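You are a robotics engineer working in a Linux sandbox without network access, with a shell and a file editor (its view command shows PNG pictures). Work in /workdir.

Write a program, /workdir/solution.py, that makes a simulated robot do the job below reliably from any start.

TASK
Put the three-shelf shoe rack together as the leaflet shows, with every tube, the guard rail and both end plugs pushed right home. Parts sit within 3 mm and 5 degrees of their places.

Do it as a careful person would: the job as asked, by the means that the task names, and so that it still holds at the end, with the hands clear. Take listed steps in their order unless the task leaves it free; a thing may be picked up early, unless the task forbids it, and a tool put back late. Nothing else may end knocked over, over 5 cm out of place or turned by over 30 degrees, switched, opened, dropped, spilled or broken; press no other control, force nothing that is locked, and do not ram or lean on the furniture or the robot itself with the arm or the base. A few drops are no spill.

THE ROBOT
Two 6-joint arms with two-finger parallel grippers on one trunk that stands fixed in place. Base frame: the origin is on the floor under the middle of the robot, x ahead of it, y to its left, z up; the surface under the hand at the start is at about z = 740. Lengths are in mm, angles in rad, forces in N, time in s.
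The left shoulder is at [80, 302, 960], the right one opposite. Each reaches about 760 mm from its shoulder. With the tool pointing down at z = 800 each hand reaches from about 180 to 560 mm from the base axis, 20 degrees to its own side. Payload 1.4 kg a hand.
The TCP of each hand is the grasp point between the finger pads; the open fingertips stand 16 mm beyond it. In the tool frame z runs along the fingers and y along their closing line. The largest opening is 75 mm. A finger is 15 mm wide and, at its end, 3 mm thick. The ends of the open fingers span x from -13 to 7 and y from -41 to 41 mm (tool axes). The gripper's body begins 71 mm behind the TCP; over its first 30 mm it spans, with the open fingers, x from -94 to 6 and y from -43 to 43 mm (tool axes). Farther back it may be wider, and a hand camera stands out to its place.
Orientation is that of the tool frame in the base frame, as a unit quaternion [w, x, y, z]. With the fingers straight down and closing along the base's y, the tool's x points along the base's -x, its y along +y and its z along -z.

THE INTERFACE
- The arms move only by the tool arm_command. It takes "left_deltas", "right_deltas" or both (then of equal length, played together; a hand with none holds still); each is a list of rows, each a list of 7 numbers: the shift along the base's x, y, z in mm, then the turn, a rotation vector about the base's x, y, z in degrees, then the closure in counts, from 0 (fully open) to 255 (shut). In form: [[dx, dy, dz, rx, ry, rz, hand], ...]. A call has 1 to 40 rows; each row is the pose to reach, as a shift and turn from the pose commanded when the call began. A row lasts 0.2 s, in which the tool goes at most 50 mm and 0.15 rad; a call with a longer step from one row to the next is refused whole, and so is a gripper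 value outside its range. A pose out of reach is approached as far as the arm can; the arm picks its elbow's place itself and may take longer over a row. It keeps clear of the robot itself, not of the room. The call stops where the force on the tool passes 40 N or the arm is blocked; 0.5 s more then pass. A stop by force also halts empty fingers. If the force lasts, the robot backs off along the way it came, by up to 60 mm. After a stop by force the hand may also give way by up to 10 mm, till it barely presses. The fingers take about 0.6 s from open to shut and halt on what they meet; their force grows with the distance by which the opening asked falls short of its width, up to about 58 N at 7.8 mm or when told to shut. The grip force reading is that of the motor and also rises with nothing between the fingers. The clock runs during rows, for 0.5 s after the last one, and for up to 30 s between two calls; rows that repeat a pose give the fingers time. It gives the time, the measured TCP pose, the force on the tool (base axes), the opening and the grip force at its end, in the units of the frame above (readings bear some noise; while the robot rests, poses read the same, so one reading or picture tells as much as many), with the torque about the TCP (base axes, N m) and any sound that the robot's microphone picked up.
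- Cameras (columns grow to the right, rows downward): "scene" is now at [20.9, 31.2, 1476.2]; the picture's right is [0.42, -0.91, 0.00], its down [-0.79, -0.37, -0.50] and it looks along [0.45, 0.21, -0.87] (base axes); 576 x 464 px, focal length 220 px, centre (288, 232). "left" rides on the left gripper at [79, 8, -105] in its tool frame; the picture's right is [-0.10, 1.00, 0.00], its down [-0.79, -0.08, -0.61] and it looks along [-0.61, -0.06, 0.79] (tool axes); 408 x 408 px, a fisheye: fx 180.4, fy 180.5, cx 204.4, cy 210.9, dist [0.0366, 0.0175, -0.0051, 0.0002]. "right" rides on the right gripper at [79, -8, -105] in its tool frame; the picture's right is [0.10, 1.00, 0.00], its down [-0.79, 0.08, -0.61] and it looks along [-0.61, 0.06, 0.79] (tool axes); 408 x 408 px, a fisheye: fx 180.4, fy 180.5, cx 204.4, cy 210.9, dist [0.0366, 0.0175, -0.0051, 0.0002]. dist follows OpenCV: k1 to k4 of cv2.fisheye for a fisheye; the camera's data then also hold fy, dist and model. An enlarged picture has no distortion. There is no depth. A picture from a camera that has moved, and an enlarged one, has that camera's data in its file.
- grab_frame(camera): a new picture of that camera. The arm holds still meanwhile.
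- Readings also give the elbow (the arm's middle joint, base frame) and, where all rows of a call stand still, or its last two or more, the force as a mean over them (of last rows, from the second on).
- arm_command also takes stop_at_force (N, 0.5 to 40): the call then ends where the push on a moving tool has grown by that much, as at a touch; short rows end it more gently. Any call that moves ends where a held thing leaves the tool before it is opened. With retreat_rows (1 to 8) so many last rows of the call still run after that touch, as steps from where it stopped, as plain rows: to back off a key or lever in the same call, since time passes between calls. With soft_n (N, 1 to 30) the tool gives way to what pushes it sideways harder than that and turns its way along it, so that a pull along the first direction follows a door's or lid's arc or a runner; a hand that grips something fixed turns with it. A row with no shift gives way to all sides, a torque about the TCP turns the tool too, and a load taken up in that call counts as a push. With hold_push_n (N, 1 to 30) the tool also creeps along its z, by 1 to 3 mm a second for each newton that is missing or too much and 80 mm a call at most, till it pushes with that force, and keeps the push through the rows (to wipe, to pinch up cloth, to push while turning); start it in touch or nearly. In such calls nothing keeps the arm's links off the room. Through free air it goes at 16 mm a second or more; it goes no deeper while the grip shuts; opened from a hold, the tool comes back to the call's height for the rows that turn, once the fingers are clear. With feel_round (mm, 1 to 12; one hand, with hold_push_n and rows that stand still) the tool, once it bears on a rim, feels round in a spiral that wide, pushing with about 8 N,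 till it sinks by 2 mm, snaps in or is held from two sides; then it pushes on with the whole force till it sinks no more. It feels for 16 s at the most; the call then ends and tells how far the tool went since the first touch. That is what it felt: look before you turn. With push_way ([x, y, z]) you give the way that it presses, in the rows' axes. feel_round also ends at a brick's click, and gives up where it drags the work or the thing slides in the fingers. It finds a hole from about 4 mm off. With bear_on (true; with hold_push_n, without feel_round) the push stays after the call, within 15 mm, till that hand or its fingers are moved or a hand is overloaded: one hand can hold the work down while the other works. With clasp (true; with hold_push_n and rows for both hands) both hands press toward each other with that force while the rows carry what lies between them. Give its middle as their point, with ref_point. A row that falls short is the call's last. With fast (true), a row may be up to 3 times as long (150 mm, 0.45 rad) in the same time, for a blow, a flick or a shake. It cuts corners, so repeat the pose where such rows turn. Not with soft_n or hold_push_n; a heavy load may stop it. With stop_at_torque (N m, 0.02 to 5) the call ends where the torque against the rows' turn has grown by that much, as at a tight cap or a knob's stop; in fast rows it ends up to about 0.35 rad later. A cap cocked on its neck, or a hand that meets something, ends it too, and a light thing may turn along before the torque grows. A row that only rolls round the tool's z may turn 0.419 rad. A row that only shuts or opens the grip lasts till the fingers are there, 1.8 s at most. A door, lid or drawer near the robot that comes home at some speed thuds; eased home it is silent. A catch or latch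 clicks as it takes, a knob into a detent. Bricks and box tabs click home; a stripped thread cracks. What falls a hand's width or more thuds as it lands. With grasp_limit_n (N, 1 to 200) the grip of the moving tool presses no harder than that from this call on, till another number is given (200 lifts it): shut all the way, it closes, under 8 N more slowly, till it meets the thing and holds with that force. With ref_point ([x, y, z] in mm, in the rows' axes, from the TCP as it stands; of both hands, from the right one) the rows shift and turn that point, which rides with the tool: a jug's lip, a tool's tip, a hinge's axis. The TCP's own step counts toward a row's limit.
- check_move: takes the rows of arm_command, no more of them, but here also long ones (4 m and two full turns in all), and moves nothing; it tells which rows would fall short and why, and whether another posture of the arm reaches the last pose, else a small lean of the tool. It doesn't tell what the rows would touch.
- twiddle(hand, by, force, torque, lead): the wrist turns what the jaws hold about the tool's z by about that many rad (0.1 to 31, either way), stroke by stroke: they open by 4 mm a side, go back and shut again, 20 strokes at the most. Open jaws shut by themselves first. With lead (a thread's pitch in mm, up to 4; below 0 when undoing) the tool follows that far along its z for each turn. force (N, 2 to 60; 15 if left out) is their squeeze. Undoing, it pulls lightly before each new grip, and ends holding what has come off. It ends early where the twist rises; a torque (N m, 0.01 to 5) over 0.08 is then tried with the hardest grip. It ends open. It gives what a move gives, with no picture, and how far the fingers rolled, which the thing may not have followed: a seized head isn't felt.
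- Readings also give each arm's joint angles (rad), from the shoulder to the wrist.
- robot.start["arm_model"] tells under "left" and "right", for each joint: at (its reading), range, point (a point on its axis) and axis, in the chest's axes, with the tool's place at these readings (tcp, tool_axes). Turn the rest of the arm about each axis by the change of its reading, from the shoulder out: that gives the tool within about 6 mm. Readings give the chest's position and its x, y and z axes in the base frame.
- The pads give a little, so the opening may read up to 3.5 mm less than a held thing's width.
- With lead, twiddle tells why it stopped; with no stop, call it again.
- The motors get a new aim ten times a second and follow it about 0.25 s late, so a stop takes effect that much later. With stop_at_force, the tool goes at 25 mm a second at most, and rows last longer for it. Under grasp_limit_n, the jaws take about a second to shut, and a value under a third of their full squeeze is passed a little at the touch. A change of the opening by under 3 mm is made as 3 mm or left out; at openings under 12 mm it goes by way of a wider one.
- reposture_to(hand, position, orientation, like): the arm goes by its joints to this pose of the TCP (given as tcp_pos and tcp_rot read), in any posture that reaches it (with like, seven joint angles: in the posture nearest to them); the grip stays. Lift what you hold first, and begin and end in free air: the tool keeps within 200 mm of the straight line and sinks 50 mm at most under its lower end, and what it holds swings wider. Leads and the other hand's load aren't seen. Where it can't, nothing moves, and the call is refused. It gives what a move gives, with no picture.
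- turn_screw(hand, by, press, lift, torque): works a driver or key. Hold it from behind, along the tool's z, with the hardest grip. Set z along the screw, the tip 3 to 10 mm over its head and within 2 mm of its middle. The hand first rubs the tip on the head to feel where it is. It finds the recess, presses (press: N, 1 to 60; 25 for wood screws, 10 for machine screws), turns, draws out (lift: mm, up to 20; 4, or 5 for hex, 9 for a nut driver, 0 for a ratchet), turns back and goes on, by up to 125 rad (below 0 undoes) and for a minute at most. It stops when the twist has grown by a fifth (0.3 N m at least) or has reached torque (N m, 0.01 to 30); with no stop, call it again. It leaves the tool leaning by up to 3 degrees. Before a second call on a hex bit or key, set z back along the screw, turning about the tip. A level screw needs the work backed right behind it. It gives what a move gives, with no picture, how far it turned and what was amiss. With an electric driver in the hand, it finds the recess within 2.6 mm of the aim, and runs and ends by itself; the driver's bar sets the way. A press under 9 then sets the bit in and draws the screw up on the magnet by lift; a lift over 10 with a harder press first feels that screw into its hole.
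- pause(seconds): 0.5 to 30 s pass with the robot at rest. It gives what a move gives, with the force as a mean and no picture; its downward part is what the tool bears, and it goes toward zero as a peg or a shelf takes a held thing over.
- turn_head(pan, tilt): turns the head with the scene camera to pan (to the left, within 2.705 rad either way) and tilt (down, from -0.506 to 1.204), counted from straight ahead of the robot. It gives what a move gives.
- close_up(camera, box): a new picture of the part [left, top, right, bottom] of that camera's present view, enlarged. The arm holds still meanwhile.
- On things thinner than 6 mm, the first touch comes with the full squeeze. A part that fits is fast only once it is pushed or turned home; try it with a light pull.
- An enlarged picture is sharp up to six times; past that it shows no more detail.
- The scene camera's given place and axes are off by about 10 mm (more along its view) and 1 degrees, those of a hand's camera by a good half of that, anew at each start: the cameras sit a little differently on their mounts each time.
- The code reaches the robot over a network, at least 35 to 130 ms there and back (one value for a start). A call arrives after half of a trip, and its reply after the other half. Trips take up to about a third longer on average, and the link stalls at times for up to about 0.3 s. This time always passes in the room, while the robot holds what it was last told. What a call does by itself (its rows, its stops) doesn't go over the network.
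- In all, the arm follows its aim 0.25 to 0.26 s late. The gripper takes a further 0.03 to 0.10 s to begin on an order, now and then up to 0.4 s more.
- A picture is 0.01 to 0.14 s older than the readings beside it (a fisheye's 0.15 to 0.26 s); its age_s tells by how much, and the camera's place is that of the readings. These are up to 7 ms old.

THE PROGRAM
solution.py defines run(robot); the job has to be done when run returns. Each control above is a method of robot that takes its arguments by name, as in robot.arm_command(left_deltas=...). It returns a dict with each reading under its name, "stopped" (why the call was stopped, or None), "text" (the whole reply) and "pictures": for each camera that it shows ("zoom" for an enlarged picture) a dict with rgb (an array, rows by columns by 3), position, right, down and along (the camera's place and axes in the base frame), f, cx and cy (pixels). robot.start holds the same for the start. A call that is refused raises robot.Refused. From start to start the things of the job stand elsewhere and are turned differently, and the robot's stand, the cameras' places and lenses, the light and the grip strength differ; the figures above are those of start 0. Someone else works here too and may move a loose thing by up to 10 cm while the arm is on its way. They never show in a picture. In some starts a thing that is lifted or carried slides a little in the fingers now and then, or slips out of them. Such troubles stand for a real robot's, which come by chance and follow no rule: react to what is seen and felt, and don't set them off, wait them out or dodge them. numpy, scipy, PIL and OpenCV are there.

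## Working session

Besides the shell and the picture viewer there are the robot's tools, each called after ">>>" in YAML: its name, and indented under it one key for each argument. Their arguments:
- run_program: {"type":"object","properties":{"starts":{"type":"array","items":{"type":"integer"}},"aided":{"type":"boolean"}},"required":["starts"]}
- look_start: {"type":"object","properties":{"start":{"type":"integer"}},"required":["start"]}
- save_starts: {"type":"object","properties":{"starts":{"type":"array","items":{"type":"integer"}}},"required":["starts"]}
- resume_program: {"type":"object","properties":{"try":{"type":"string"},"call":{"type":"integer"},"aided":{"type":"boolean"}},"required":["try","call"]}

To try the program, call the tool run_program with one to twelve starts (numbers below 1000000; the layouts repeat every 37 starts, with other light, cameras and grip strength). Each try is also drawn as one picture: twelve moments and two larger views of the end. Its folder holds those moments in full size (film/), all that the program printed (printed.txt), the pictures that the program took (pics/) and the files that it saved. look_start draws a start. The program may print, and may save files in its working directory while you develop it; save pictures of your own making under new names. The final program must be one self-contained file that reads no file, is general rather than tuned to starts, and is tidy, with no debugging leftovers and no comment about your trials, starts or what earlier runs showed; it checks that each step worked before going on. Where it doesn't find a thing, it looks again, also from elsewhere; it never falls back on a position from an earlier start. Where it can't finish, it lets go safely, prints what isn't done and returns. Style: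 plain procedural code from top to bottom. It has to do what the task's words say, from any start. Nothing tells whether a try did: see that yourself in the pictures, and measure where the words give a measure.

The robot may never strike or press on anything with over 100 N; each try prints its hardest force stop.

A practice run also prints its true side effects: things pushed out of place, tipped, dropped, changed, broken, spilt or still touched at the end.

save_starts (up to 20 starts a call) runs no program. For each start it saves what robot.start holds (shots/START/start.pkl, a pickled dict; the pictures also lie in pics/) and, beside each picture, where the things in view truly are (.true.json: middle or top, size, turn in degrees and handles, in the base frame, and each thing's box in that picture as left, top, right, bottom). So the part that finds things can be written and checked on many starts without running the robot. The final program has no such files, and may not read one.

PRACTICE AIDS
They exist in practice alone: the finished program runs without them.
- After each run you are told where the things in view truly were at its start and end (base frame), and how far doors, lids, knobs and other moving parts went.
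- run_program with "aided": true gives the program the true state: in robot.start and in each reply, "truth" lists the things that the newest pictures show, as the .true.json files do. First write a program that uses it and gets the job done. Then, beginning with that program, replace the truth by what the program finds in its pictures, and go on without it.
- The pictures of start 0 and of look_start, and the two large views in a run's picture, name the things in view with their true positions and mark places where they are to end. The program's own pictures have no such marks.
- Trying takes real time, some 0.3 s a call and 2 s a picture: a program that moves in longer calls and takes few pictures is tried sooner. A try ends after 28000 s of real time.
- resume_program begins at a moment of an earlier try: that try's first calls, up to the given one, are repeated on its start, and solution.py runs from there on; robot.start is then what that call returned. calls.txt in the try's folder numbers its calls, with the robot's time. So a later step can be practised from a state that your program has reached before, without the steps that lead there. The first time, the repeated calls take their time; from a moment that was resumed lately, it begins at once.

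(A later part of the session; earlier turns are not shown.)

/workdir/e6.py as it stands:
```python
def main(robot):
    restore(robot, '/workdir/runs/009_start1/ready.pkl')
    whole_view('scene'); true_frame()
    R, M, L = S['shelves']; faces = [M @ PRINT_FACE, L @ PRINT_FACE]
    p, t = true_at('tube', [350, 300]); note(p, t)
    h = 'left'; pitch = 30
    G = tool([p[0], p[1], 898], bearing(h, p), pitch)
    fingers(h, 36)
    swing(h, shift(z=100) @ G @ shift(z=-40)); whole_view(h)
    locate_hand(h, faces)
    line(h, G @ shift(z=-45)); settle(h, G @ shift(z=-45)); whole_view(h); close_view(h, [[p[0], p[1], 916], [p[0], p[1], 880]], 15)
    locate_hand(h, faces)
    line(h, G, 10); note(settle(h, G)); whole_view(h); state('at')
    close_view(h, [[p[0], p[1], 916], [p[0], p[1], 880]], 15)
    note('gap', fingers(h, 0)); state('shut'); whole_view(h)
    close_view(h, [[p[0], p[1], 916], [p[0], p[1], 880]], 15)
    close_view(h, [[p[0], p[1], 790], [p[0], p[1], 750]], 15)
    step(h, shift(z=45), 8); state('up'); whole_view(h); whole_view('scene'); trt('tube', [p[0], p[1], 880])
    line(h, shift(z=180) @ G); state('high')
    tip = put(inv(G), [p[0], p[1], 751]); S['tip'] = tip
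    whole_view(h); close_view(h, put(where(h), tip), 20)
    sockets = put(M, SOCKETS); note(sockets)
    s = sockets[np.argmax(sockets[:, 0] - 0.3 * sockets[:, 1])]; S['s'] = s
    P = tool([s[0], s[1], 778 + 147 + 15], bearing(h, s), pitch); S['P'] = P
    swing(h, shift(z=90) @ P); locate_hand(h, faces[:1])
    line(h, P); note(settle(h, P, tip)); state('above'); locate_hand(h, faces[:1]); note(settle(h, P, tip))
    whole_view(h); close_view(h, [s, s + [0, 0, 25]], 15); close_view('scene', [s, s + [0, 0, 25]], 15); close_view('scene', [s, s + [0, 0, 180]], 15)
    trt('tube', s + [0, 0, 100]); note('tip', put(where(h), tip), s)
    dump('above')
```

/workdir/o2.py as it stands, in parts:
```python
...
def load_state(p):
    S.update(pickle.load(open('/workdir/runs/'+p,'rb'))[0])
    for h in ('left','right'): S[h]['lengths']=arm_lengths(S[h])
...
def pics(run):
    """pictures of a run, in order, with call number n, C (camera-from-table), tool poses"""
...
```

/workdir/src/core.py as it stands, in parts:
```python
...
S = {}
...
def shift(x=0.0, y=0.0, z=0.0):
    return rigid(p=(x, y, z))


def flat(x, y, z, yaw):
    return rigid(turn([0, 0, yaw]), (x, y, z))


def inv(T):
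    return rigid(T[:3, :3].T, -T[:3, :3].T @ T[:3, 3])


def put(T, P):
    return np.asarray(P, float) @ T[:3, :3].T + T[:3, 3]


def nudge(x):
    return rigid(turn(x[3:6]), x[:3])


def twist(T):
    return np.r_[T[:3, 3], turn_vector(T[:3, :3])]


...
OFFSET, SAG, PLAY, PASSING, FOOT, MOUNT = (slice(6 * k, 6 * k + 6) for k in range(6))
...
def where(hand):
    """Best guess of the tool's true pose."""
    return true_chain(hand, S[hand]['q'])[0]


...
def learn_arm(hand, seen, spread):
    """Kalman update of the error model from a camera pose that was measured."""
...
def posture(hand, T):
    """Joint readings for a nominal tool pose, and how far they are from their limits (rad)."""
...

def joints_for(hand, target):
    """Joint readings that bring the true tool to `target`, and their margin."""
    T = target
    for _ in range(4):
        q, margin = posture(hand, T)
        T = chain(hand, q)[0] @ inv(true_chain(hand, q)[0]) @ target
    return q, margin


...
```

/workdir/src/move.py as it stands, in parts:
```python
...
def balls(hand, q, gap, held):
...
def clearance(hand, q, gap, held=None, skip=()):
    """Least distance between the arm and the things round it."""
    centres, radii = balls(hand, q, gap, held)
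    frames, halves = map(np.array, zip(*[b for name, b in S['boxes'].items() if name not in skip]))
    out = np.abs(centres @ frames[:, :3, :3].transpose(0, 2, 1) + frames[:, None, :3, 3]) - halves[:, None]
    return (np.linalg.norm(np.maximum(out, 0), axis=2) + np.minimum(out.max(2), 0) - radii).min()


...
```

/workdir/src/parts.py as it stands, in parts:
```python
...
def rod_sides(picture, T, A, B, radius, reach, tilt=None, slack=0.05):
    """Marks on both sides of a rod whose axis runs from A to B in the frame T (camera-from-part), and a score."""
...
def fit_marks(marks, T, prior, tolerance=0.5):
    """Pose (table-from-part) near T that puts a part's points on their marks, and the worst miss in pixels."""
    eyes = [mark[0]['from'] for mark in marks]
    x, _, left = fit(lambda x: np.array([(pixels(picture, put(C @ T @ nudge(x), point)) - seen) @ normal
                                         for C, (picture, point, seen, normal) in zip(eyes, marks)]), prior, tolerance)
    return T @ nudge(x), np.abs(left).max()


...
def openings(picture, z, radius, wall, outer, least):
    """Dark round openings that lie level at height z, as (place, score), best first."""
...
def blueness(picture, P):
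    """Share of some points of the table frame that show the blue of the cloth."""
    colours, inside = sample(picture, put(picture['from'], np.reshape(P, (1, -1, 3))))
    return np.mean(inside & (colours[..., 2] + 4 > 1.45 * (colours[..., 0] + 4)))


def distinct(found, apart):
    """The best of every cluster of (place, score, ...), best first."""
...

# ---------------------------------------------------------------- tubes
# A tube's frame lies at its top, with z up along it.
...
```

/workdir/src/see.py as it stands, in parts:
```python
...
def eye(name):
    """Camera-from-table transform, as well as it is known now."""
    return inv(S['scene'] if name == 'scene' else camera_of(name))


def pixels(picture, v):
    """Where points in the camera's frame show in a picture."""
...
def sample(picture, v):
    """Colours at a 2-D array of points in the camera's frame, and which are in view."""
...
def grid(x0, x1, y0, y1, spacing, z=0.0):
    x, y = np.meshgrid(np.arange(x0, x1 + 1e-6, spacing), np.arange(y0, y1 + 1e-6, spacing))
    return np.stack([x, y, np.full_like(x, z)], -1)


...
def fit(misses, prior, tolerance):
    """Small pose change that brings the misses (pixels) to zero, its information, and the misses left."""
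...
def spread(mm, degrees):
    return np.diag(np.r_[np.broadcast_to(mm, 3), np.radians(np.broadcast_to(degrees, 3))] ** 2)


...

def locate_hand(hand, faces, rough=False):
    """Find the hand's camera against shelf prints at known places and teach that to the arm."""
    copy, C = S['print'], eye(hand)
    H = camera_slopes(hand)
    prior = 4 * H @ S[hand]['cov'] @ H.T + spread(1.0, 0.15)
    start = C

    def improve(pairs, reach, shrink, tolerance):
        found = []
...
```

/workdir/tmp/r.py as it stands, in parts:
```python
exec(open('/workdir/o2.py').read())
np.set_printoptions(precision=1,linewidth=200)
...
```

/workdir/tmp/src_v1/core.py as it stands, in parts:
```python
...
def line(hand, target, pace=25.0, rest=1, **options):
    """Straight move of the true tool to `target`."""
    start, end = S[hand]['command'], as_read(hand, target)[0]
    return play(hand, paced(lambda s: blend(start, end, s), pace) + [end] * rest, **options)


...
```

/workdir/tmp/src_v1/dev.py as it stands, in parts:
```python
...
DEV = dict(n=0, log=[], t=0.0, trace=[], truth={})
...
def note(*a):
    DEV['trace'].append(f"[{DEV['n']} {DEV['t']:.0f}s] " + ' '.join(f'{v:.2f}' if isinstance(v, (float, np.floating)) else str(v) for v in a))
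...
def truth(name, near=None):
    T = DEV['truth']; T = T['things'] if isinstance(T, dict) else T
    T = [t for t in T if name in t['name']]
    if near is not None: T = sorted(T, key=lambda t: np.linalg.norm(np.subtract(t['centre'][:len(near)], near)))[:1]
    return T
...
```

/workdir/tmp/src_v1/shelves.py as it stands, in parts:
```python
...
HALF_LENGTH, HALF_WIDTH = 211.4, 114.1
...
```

```bash
cd /workdir; for r in 014 015 016 018; do echo == $r; grep -v "locate\|see_shelf" runs/${r}_start1/trace.txt | cut -c1-190 | head -24; done
```

```text
== 014
[113 129s] touch left [702.25 142.63 906.35] lag [ 8.46 -1.84 22.14] F [-1.24  0.68  1.61] T [-0.03, -0.1, -0.03] gap 8.60 pitch 29.97
[114 133s]   ! arm_command None ['left_still pressing with: 10']
[114 133s] press 10 left [712.42 140.4  902.99] lag [18.64 -3.74 18.89] F [-2.    0.57  6.34] T [0.07, 0.31, -0.02] gap 8.80 pitch 25.78
[114 133s] tip [ 19.83  -4.3  -21.61] dq [  -1.67   11.13   48.   -131.61    0.12   -2.06]
[115 133s]    TRUE upright rack tube [716.17 137.99 842.  ] yaw -103.07 tilt 1 [760.0, 925.0]
[115 133s]    TRUE printed rack shelf [595.82 344.07 759.  ] yaw -88.07 tilt 0 [740.0, 778.0]
[116 136s]   ! arm_command None ['left_still pressing with: 10']
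[116 136s] press 10 left [721.66 138.04 901.71] lag [27.67 -6.65 17.73] F [-3.78  1.09  8.61] T [0.1, 0.32, -0.01] gap 8.80 pitch 22.24
[116 136s] tip [ 37.84  -8.8  -21.94] dq [  -0.58   33.25   61.93 -229.68    1.85   -1.99]
[117 136s]    TRUE upright rack tube [723.2  136.11 842.  ] yaw -103.07 tilt 1 [760.0, 925.0]
[117 136s]    TRUE printed rack shelf [597.85 342.1  759.  ] yaw -87.07 tilt 0 [740.0, 778.0]
[118 140s]   ! arm_command stopped in row 15 (left hand): the arm was blocked; the commanded pose is now the measured one ['stops so far: 1', 'stopped in row 15 (left hand): the arm was bloc
[118 140s] press 20 left [751.18 131.75 904.98] lag [ 57.05 -12.91  21.39] F [-4.81  1.42 11.59] T [-0.08, -0.34, 0.0] gap 8.80 pitch 10.13
[118 140s] tip [ 96.63 -22.16 -11.27] dq [  -1.73  134.23   42.3  -522.97    7.12   -0.06]
[119 140s]    TRUE upright rack tube [742.25 133.42 843.  ] yaw -102.07 tilt 8 [760.0, 925.0]
[119 140s]    TRUE printed rack shelf [605.9  339.23 771.  ] yaw -87.07 tilt 6 [740.0, 803.0]
[120 142s]   ! arm_command None ['stops so far: 1']
[120 142s] plain left [750.54 132.27 903.07] lag [ 56.41 -12.4   19.47] F [-1.58  0.66  0.  ] T [-0.07, -0.16, 0.02] gap 8.80 pitch 10.63
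[121 144s]   ! arm_command None ['stops so far: 1']
[121 144s] plain up left [750.63 132.4  903.34] lag [ 56.52 -12.27  19.74] F [-0.71  0.17 -1.42] T [-0.12, -0.2, 0.02] gap 8.80 pitch 10.81
[122 144s]    TRUE upright rack tube [742.25 133.42 842.  ] yaw -102.07 tilt 8 [760.0, 925.0]
[122 144s]    TRUE printed rack shelf [605.88 340.23 771.  ] yaw -87.07 tilt 6 [740.0, 803.0]
== 015
[113 129s] touch left [702.33 142.66 906.59] lag [ 8.75 -1.06 22.38] F [-1.57  0.73  1.17] T [-0.03, -0.16, 0.0] gap 8.60 pitch 29.97
[114 133s] press 8 left [702.56 142.5  905.13] lag [ 8.87 -1.58 20.93] F [-4.75  1.49  0.59] T [-0.06, -0.1, -0.01] gap 8.60 pitch 29.98
[114 133s] tip [ -0.47   0.46 -19.86] dq [-0.57 -0.56  4.49 -2.84  1.85 -1.99]
[115 133s]    TRUE upright rack tube [704.12 140.8  842.  ] yaw -103.07 tilt 1 [760.0, 925.0]
[115 133s]    TRUE printed rack shelf [585.7  350.91 759.  ] yaw -89.07 tilt 0 [740.0, 778.0]
[116 137s] press 11 left [701.87 142.53 905.37] lag [ 8.17 -1.53 21.15] F [-1.48  0.5   0.69] T [-0.02, -0.18, 0.01] gap 8.60 pitch 29.92
[116 137s] tip [ -1.01   0.44 -19.63] dq [-0.38 -5.06 12.82 -7.7   1.8  -1.98]
[117 137s]    TRUE upright rack tube [703.12 140.78 842.  ] yaw -103.07 tilt 1 [760.0, 925.0]
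[117 137s]    TRUE printed rack shelf [585.7  350.91 759.  ] yaw -89.07 tilt 0 [740.0, 778.0]
[118 142s] press 15 left [702.05 142.45 905.32] lag [ 8.35 -1.64 21.11] F [-1.81  0.19  0.19] T [-0.04, -0.19, 0.01] gap 8.60 pitch 30.07
[118 142s] tip [ -1.26   0.27 -19.68] dq [-0.42 -2.23  5.69 -0.77  1.81  0.02]
[119 142s]    TRUE upright rack tube [703.12 140.78 842.  ] yaw -103.07 tilt 1 [760.0, 925.0]
[119 142s]    TRUE printed rack shelf [585.7  350.91 759.  ] yaw -89.07 tilt 0 [740.0, 778.0]
[120 148s] press 20 left [701.75 142.54 905.28] lag [ 8.06 -1.52 21.07] F [-3.9   0.86  0.87] T [-0.01, -0.12, 0.03] gap 8.60 pitch 30.11
[120 148s] tip [ -1.6    0.57 -19.72] dq [-0.35 -3.4   7.57 -0.81  1.79 -1.98]
[121 148s]    TRUE upright rack tube [703.12 140.78 842.  ] yaw -103.07 tilt 1 [760.0, 925.0]
[121 148s]    TRUE printed rack shelf [584.7  350.89 759.  ] yaw -89.07 tilt 0 [740.0, 778.0]
[122 151s]   ! arm_command stopped in row 13 (left hand): the arm was blocked; the commanded pose is now the measured one ['stops so far: 1', 'stopped in row 13 (left hand): the arm was bloc
[122 151s] press 25 left [703.19 142.28 904.16] lag [0. 0. 0.] F [-11.4   4.1   3.2] T [0.08, 0.25, 0.03] gap 8.80 pitch 28.46
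[122 151s] tip [  3.94  -0.75 -20.79] dq [ -1.49 -12.57  51.19 -64.09   0.08  -2.05]
[123 151s]    TRUE upright rack tube [709.14 139.88 842.  ] yaw -103.07 tilt 0 [760.0, 925.0]
[123 151s]    TRUE printed rack shelf [590.75 347.99 759.  ] yaw -88.07 tilt 0 [740.0, 778.0]
[124 152s]   ! arm_command None ['stops so far: 1']
[124 152s] press 0 left [703.73 141.95 905.52] lag [ 1.11  0.65 -0.64] F [-3.58  1.29  0.33] T [-0.06, -0.19, -0.02] gap 8.60 pitch 31.04
== 016
[113 129s] let go unpressed left [702.87 141.86 908.28] lag [-0.81  1.95  3.35] F [-0.7   0.01  0.2 ] T [0.01, 0.03, 0.0] gap 29.60 pitch 29.81
[114 129s]    TRUE upright rack tube [703.12 140.78 842.  ] yaw -103.07 tilt 0 [760.0, 925.0]
[114 129s]    TRUE printed rack shelf [585.7  350.91 759.  ] yaw -89.07 tilt 0 [740.0, 778.0]
[116 130s] held left [703.12 141.62 908.58] lag [-0.57  1.7   3.66] F [0.03 0.08 0.39] T [0.04, 0.06, -0.03] gap 8.60 pitch 29.70
[117 130s]    TRUE upright rack tube [703.12 140.78 842.  ] yaw -103.07 tilt 0 [760.0, 925.0]
[117 130s]    TRUE printed rack shelf [585.7  350.91 759.  ] yaw -89.07 tilt 0 [740.0, 778.0]
[118 131s] pulled 8 left [702.11 142.35 911.79] lag [-0.54  1.34 -6.4 ] F [ 6.7 -2.6 -0.8] T [0.01, 0.0, 0.01] gap 8.60 pitch 30.23
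[119 131s]    TRUE upright rack tube [701.12 140.75 844.  ] yaw -103.07 tilt 1 [762.0, 927.0]
[119 131s]    TRUE printed rack shelf [583.69 351.88 759.  ] yaw -89.07 tilt 0 [740.0, 778.0]
[122 140s] pressed left [702.36 141.85 908.13] lag [ 3.67 -0.44 11.91] F [-1.42  0.49  1.15] T [0.03, 0.05, -0.01] gap 8.60 pitch 29.80
[123 140s]    TRUE upright rack tube [702.12 140.77 842.  ] yaw -103.07 tilt 0 [760.0, 925.0]
[123 140s]    TRUE printed rack shelf [584.7  350.89 759.  ] yaw -89.07 tilt 0 [740.0, 778.0]
[124 141s] let go left [700.52 142.28 904.11] lag [1.82 0.01 7.88] F [-0.97  0.3   0.2 ] T [0.01, -0.03, -0.01] gap 29.60 pitch 30.51
[125 141s]    TRUE upright rack tube [701.12 140.75 842.  ] yaw -103.07 tilt 0 [760.0, 925.0]
[125 141s]    TRUE printed rack shelf [584.7  350.89 759.  ] yaw -89.07 tilt 0 [740.0, 778.0]
[128 143s] held left [701.99 142.72 907.87] lag [-0.91  0.72 -2.33] F [ 0.62 -0.05 -0.45] T [-0.05, 0.0, 0.03] gap 8.60 pitch 30.08
[129 143s]    TRUE upright rack tube [701.11 141.75 842.  ] yaw -103.07 tilt 0 [760.0, 925.0]
[129 143s]    TRUE printed rack shelf [584.7  350.89 759.  ] yaw -89.07 tilt 0 [740.0, 778.0]
[130 145s] pulled 10 left [703.58 142.39 918.49] lag [ -3.19   1.88 -12.94] F [-3.17  1.23 -1.7 ] T [0.01, 0.02, 0.04] gap 8.60 pitch 29.98
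[131 145s]    TRUE upright rack tube [703.12 140.78 853.  ] yaw -103.07 tilt 0 [770.0, 935.0]
[131 145s]    TRUE printed rack shelf [585.72 349.91 759.  ] yaw -89.07 tilt 0 [740.0, 778.0]
[132 146s] pulled 20 left [704.51 142.03 932.79] lag [-2.28  1.02 -8.66] F [ 0.71 -0.56 -0.79] T [0.01, 0.01, 0.01] gap 8.60 pitch 29.02
[133 146s]    TRUE upright rack tube [705.12 140.82 867.  ] yaw -103.07 tilt 1 [785.0, 950.0]
[133 146s]    TRUE printed rack shelf [586.72 349.93 759.  ] yaw -89.07 tilt 0 [740.0, 778.0]
== 018
[230 252s] in left [457.61 557.26 914.45] lag [2.16 0.93 6.72] F [2.   1.25 2.07] T [-0.01, 0.02, 0.02] gap 8.60 pitch 65.05
[231 254s]   ! arm_command stopped in row 11 (left hand): the arm was blocked; the commanded pose is now the measured one ['stops so far: 1', 'stopped in row 11 (left hand): the arm was bloc
[231 254s] pulsed left [461.06 559.37 911.2 ] lag [0. 0. 0.] F [-0.2 -0.3  0. ] T [0.08, -0.1, -0.04] gap 8.60 pitch 64.29
[232 256s]   ! arm_command None ['stops so far: 1']
[233 256s]    TRUE upright rack tube [461.35 556.92 842.  ] yaw -57.07 tilt 0 [760.0, 925.0]
[234 257s]   ! arm_command None ['stops so far: 1']
[235 258s]   ! arm_command None ['stops so far: 1']
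[236 259s]   ! arm_command None ['stops so far: 1']
[237 260s]   ! arm_command None ['stops so far: 1']
[238 261s]   ! arm_command None ['stops so far: 1']
[239 262s]   ! arm_command None ['stops so far: 1']
[239 262s] held left [460.98 556.83 904.31] lag [ -9.74  -6.1  -17.28] F [ 1.53  1.18 -0.02] T [-0.02, -0.02, -0.03] gap 8.60 pitch 65.04
[240 265s]   ! arm_command None ['stops so far: 1']
[240 265s] out left [455.14 552.86 906.56] lag [ -6.24  -3.5  -11.72] F [-0.9 -0.2 -0.3] T [0.09, -0.08, -0.02] gap 8.60 pitch 67.54
[241 265s]    TRUE upright rack tube [453.45 550.79 845.  ] yaw -57.07 tilt 2 [762.0, 928.0]
[241 265s]    TRUE printed rack shelf [578.79 345.8  760.  ] yaw -86.07 tilt 1 [740.0, 781.0]
[242 267s]   ! arm_command None ['stops so far: 1']
[243 268s]   ! arm_command None ['stops so far: 1']
[244 270s]   ! arm_command None ['stops so far: 1']
[244 270s]    TRUE upright rack tube [451.47 549.76 842.  ] yaw -57.07 tilt 0 [760.0, 925.0]
[246 274s]   ! arm_command None ['stops so far: 1']
[248 277s]   ! arm_command None ['stops so far: 1']
```

```bash
cd /workdir; python3 - <<'E'
s=open('src/core.py').read()
s=s.replace("def joints_for(hand, target):","def joints_for(hand, target, rounds=4):").replace("    for _ in range(4):\n        q, margin = posture(hand, T)","    for _ in range(rounds):\n        q, margin = posture(hand, T)")
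open('src/core.py','w').write(s)
s=open('src/move.py').read()
s+='''

def ease(hand, poses, gap, held=None, skip=(), least=-9.0):
    """1 if the poses lie well within reach and clear of things, 0 if one is at a limit or touches."""
    worst = 1.0
    for T in poses:
        q, margin = joints_for(hand, T, 2)
        worst = min(worst, margin / 0.12)
        if worst > least:
            worst = min(worst, clearance(hand, q, gap, held, skip) / 18)
        if worst <= least:
            break
    return worst


def easiest(options, rate, least=-9.0):
    """The option with the best rate(option, least) less its cost, and that worth. Options are (cost, option)."""
    best = None
    for cost, option in sorted(options, key=lambda o: o[0]):
        if 1 - cost <= least:
            break
        worth = rate(option, least + cost) - cost
        if worth > least:
            best, least = option, worth
    return best, least


def load(pose, weight, centre, balls):
    """What the hand holds: the part's pose in the tool frame, its weight and its balls."""
    return dict(pose=pose, weight=weight, centre=put(pose, centre), balls=np.c_[put(pose, balls[:, :3]), balls[:, 3]],
                own=(weight, centre, balls))


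def held_at(hand):
    return where(hand) @ S[hand]['held']['pose']


def seen_held(hand, T):
    """Note where the held part was seen."""
    S[hand]['held'] = load(inv(where(hand)) @ T, *S[hand]['held']['own'])


def tool_for(hand, T):
    """Tool pose that puts the held part at T."""
    return T @ inv(S[hand]['held']['pose'])


def sight_line(hand, G, point):
    """Balls that stand for the hand camera's line of sight to a point, with the tool at G."""
    camera = (S[hand]['mount'] @ nudge(S[hand]['x'][MOUNT]))[:3, 3]
    return dict(balls=np.c_[np.linspace(camera, put(inv(G), point), 18)[2:-2], np.full(14, -6.0)])


def back_off(hand, by=45.0, pace=15.0):
    line(hand, where(hand) @ shift(z=-by), pace)
'''
open('src/move.py','w').write(s)

s=open('src/see.py').read()
s=s.replace('''def locate_hand(''','''def learn_point(hand, picture, point, seen):
    """Teach the arm that its camera shows a known point of the table frame where it had placed `seen`."""
    C, pixel = picture['from'], pixels(picture, put(picture['from'], seen))
    x, information, _ = fit(lambda x: pixels(picture, put(inv(nudge(x)) @ C, point)) - pixel, spread(30, 0.01), 0.25 * picture['f'] / put(C, point)[2])
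    learn_arm(hand, inv(C) @ nudge(x), np.linalg.inv(information + np.linalg.inv(spread(100, 30))))
    picture['from'] = eye(hand)


def locate_hand(''')
open('src/see.py','w').write(s)

s=open('src/parts.py').read()
i=s.index('# ---------------------------------------------------------------- tubes')
s=s[:i]+'''# ---------------------------------------------------------------- the loose parts
# A tube's frame lies at its top. A panel's lies in the middle of its upper edge
# and the rail's in the middle of its bar, with x along them. All have z up.

BOARD_Z = 751.0
TUBE_LENGTH, TUBE_RADIUS = 165.0, 5.0
PANEL_HEIGHT, SLEEVE_RADIUS = 122.0, 8.0
RAIL_HEIGHT = 77.0


def tube_score(picture, top, opening):
    """How well a dark opening, a shaft below it and that shaft's plain colour make a standing tube."""
    T = picture['from'] @ shift(*top)
    neck = rod_sides(picture, T, [0, 0, -8], [0, 0, -30], TUBE_RADIUS, 1.5, 0.6)[1]
    shaft = rod_sides(picture, T, [0, 0, -8], [0, 0, -135], TUBE_RADIUS, 4, 3.5)[1]
    colours = sample(picture, put(T, np.linspace([0, 0, -10], [0, 0, -130], 60)[None]))[0]
    busy = np.linalg.norm(np.diff(np.sqrt(colours[0] + 8), axis=0), axis=1).mean()
    return opening + 0.25 * min(neck, shaft, 1.4) - 0.5 * busy - blueness(picture, top + grid(-2, 2, -2, 2, 2))


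def find_tubes(pictures, count):
    found = [(top, tube_score(picture, top, score)) for picture in pictures
             for top, score in openings(picture, BOARD_Z + TUBE_LENGTH, 5.4, 2.4, 0, 0.75)[:30]]
    found = distinct(found, 25)
    note('tubes', np.array([f[1] for f in found[:count + 2]]))  # DEV
    return [shift(*top) for top, score in found[:count] if score > 0.95]


def find_panels(pictures, count):
    mouths = distinct([(p, score, picture) for picture in pictures
                       for p, score in openings(picture, BOARD_Z + PANEL_HEIGHT, 7.0, 2.4, 0, 0.55)
                       if blueness(picture, p + grid(-4, 4, -4, 4, 2)) > 0.8], 12)
    found = []
    for (near, _, _), (far, _, _) in itertools.permutations(mouths[:14], 2):
        if abs(np.linalg.norm(far - near) - 2 * HALF_WIDTH) < 7 and far[1] > near[1]:
            edge = np.linspace(near, far, 60)[4:-4]
            score = max(blueness(p, edge) * rod_sides(p, p['from'], edge[0], edge[-1], 1.5, 1.5, 1.0)[1] for p in pictures)
            found.append(((near + far) / 2, score, np.arctan2(*(far - near)[1::-1])))
    note('panels', np.array([f[1] for f in distinct(found, 10)[:count + 2]]))  # DEV
    return [flat(*middle, yaw) for middle, score, yaw in distinct(found, 10)[:count] if score > 1.0]


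def find_bar(pictures, x_range, y):
    """Rough pose of the rail's bar where it passes y; its place along itself is not found here."""
    found = []
    for picture in pictures:
        for x in np.arange(*x_range, 20):
            T = flat(x, y, BOARD_Z + RAIL_HEIGHT, np.pi / 2)
            marks, score = rod_sides(picture, picture['from'] @ T, [-150, 0, 0], [150, 0, 0], TUBE_RADIUS, 12, 12)
            if marks and marks[1][1][0] - marks[0][1][0] > 150:
                T = fit_marks(marks, T, spread([0.01, 20, 0.01], [0.01, 0.01, 5]))[0]
                found.append((score * (1 - blueness(picture, put(T, grid(-100, 100, -3, 3, 3)))) ** 2, T))
    score, T = max(found, key=lambda f: f[0], default=(0, None))
    note('bar', score, twist(T))  # DEV
    return T if score > 1.0 else None
'''
open('src/parts.py','w').write(s)
E
cat > tmp/t.py <<'E'
exec(open('/workdir/o2.py').read())
import time
for r in ('023_start0','023_start3','023_start7','023_start8','023_start16'):
    load_state(r+'/ready.pkl'); P=pics(r); DEV['trace']=[]
    DEV['truth']=[p for p in P if p['truth'] and p['eye']=='scene' and p['f']<300][-1]['truth']
    t0=time.time();tu=find_tubes(P[-4:],8);t1=time.time();pa=find_panels(P[-4:],4);t2=time.time()
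    x=min(T[0,3] for T in pa+tu)
    bar=find_bar(P[-4:],(x-110,x),340);t3=time.time()
    print(r,len(tu),len(pa),t1-t0,t2-t1,t3-t2,[put(S['true'],t['centre']) for t in truth('rail')]);print('\n'.join(DEV['trace']))
E
python3 tmp/t.py
```

```text
023_start0 8 4 0.8413844108581543 0.5859978199005127 0.21053075790405273 []
[0 0s] tubes [1.28 1.27 1.27 1.27 1.27 1.26 1.26 1.26 0.89 0.87]
[0 0s] panels [2.38 2.25 2.22 2.2  0.36 0.35]
[0 0s] bar 1.96 [284.69 340.   828.     0.    -0.     1.56]
023_start3 8 4 0.8871417045593262 0.5980145931243896 0.18958306312561035 []
[0 0s] tubes [1.29 1.29 1.29 1.29 1.28 1.28 1.28 1.27 0.95 0.9 ]
[0 0s] panels [2.56 2.3  2.11 2.1  0.44 0.35]
[0 0s] bar 1.94 [285.17 340.   828.     0.    -0.     1.56]
023_start7 8 4 0.8157672882080078 0.5978386402130127 0.19676494598388672 []
[0 0s] tubes [1.31 1.31 1.31 1.3  1.3  1.3  1.3  1.28 0.9  0.88]
[0 0s] panels [2.39 2.31 2.15 1.99 0.35 0.33]
[0 0s] bar 1.95 [324.49 340.   828.    -0.     0.     1.57]
023_start8 8 4 0.705657958984375 0.5300331115722656 0.16229915618896484 []
[0 0s] tubes [1.24 1.23 1.21 1.21 1.19 1.18 1.18 1.17 0.92 0.82]
[0 0s] panels [2.37 2.27 2.18 2.03 0.38 0.16]
[0 0s] bar 2.20 [168.05 340.   828.     0.    -0.     1.56]
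023_start16 8 4 0.6400465965270996 0.5752639770507812 0.1699979305267334 []
[0 0s] tubes [1.29 1.29 1.28 1.27 1.25 1.23 1.2  1.18 0.96 0.86]
[0 0s] panels [2.39 2.29 2.15 1.92 0.35 0.32]
[0 0s] bar 1.88 [217.52 340.   828.    -0.     0.     1.56]
```

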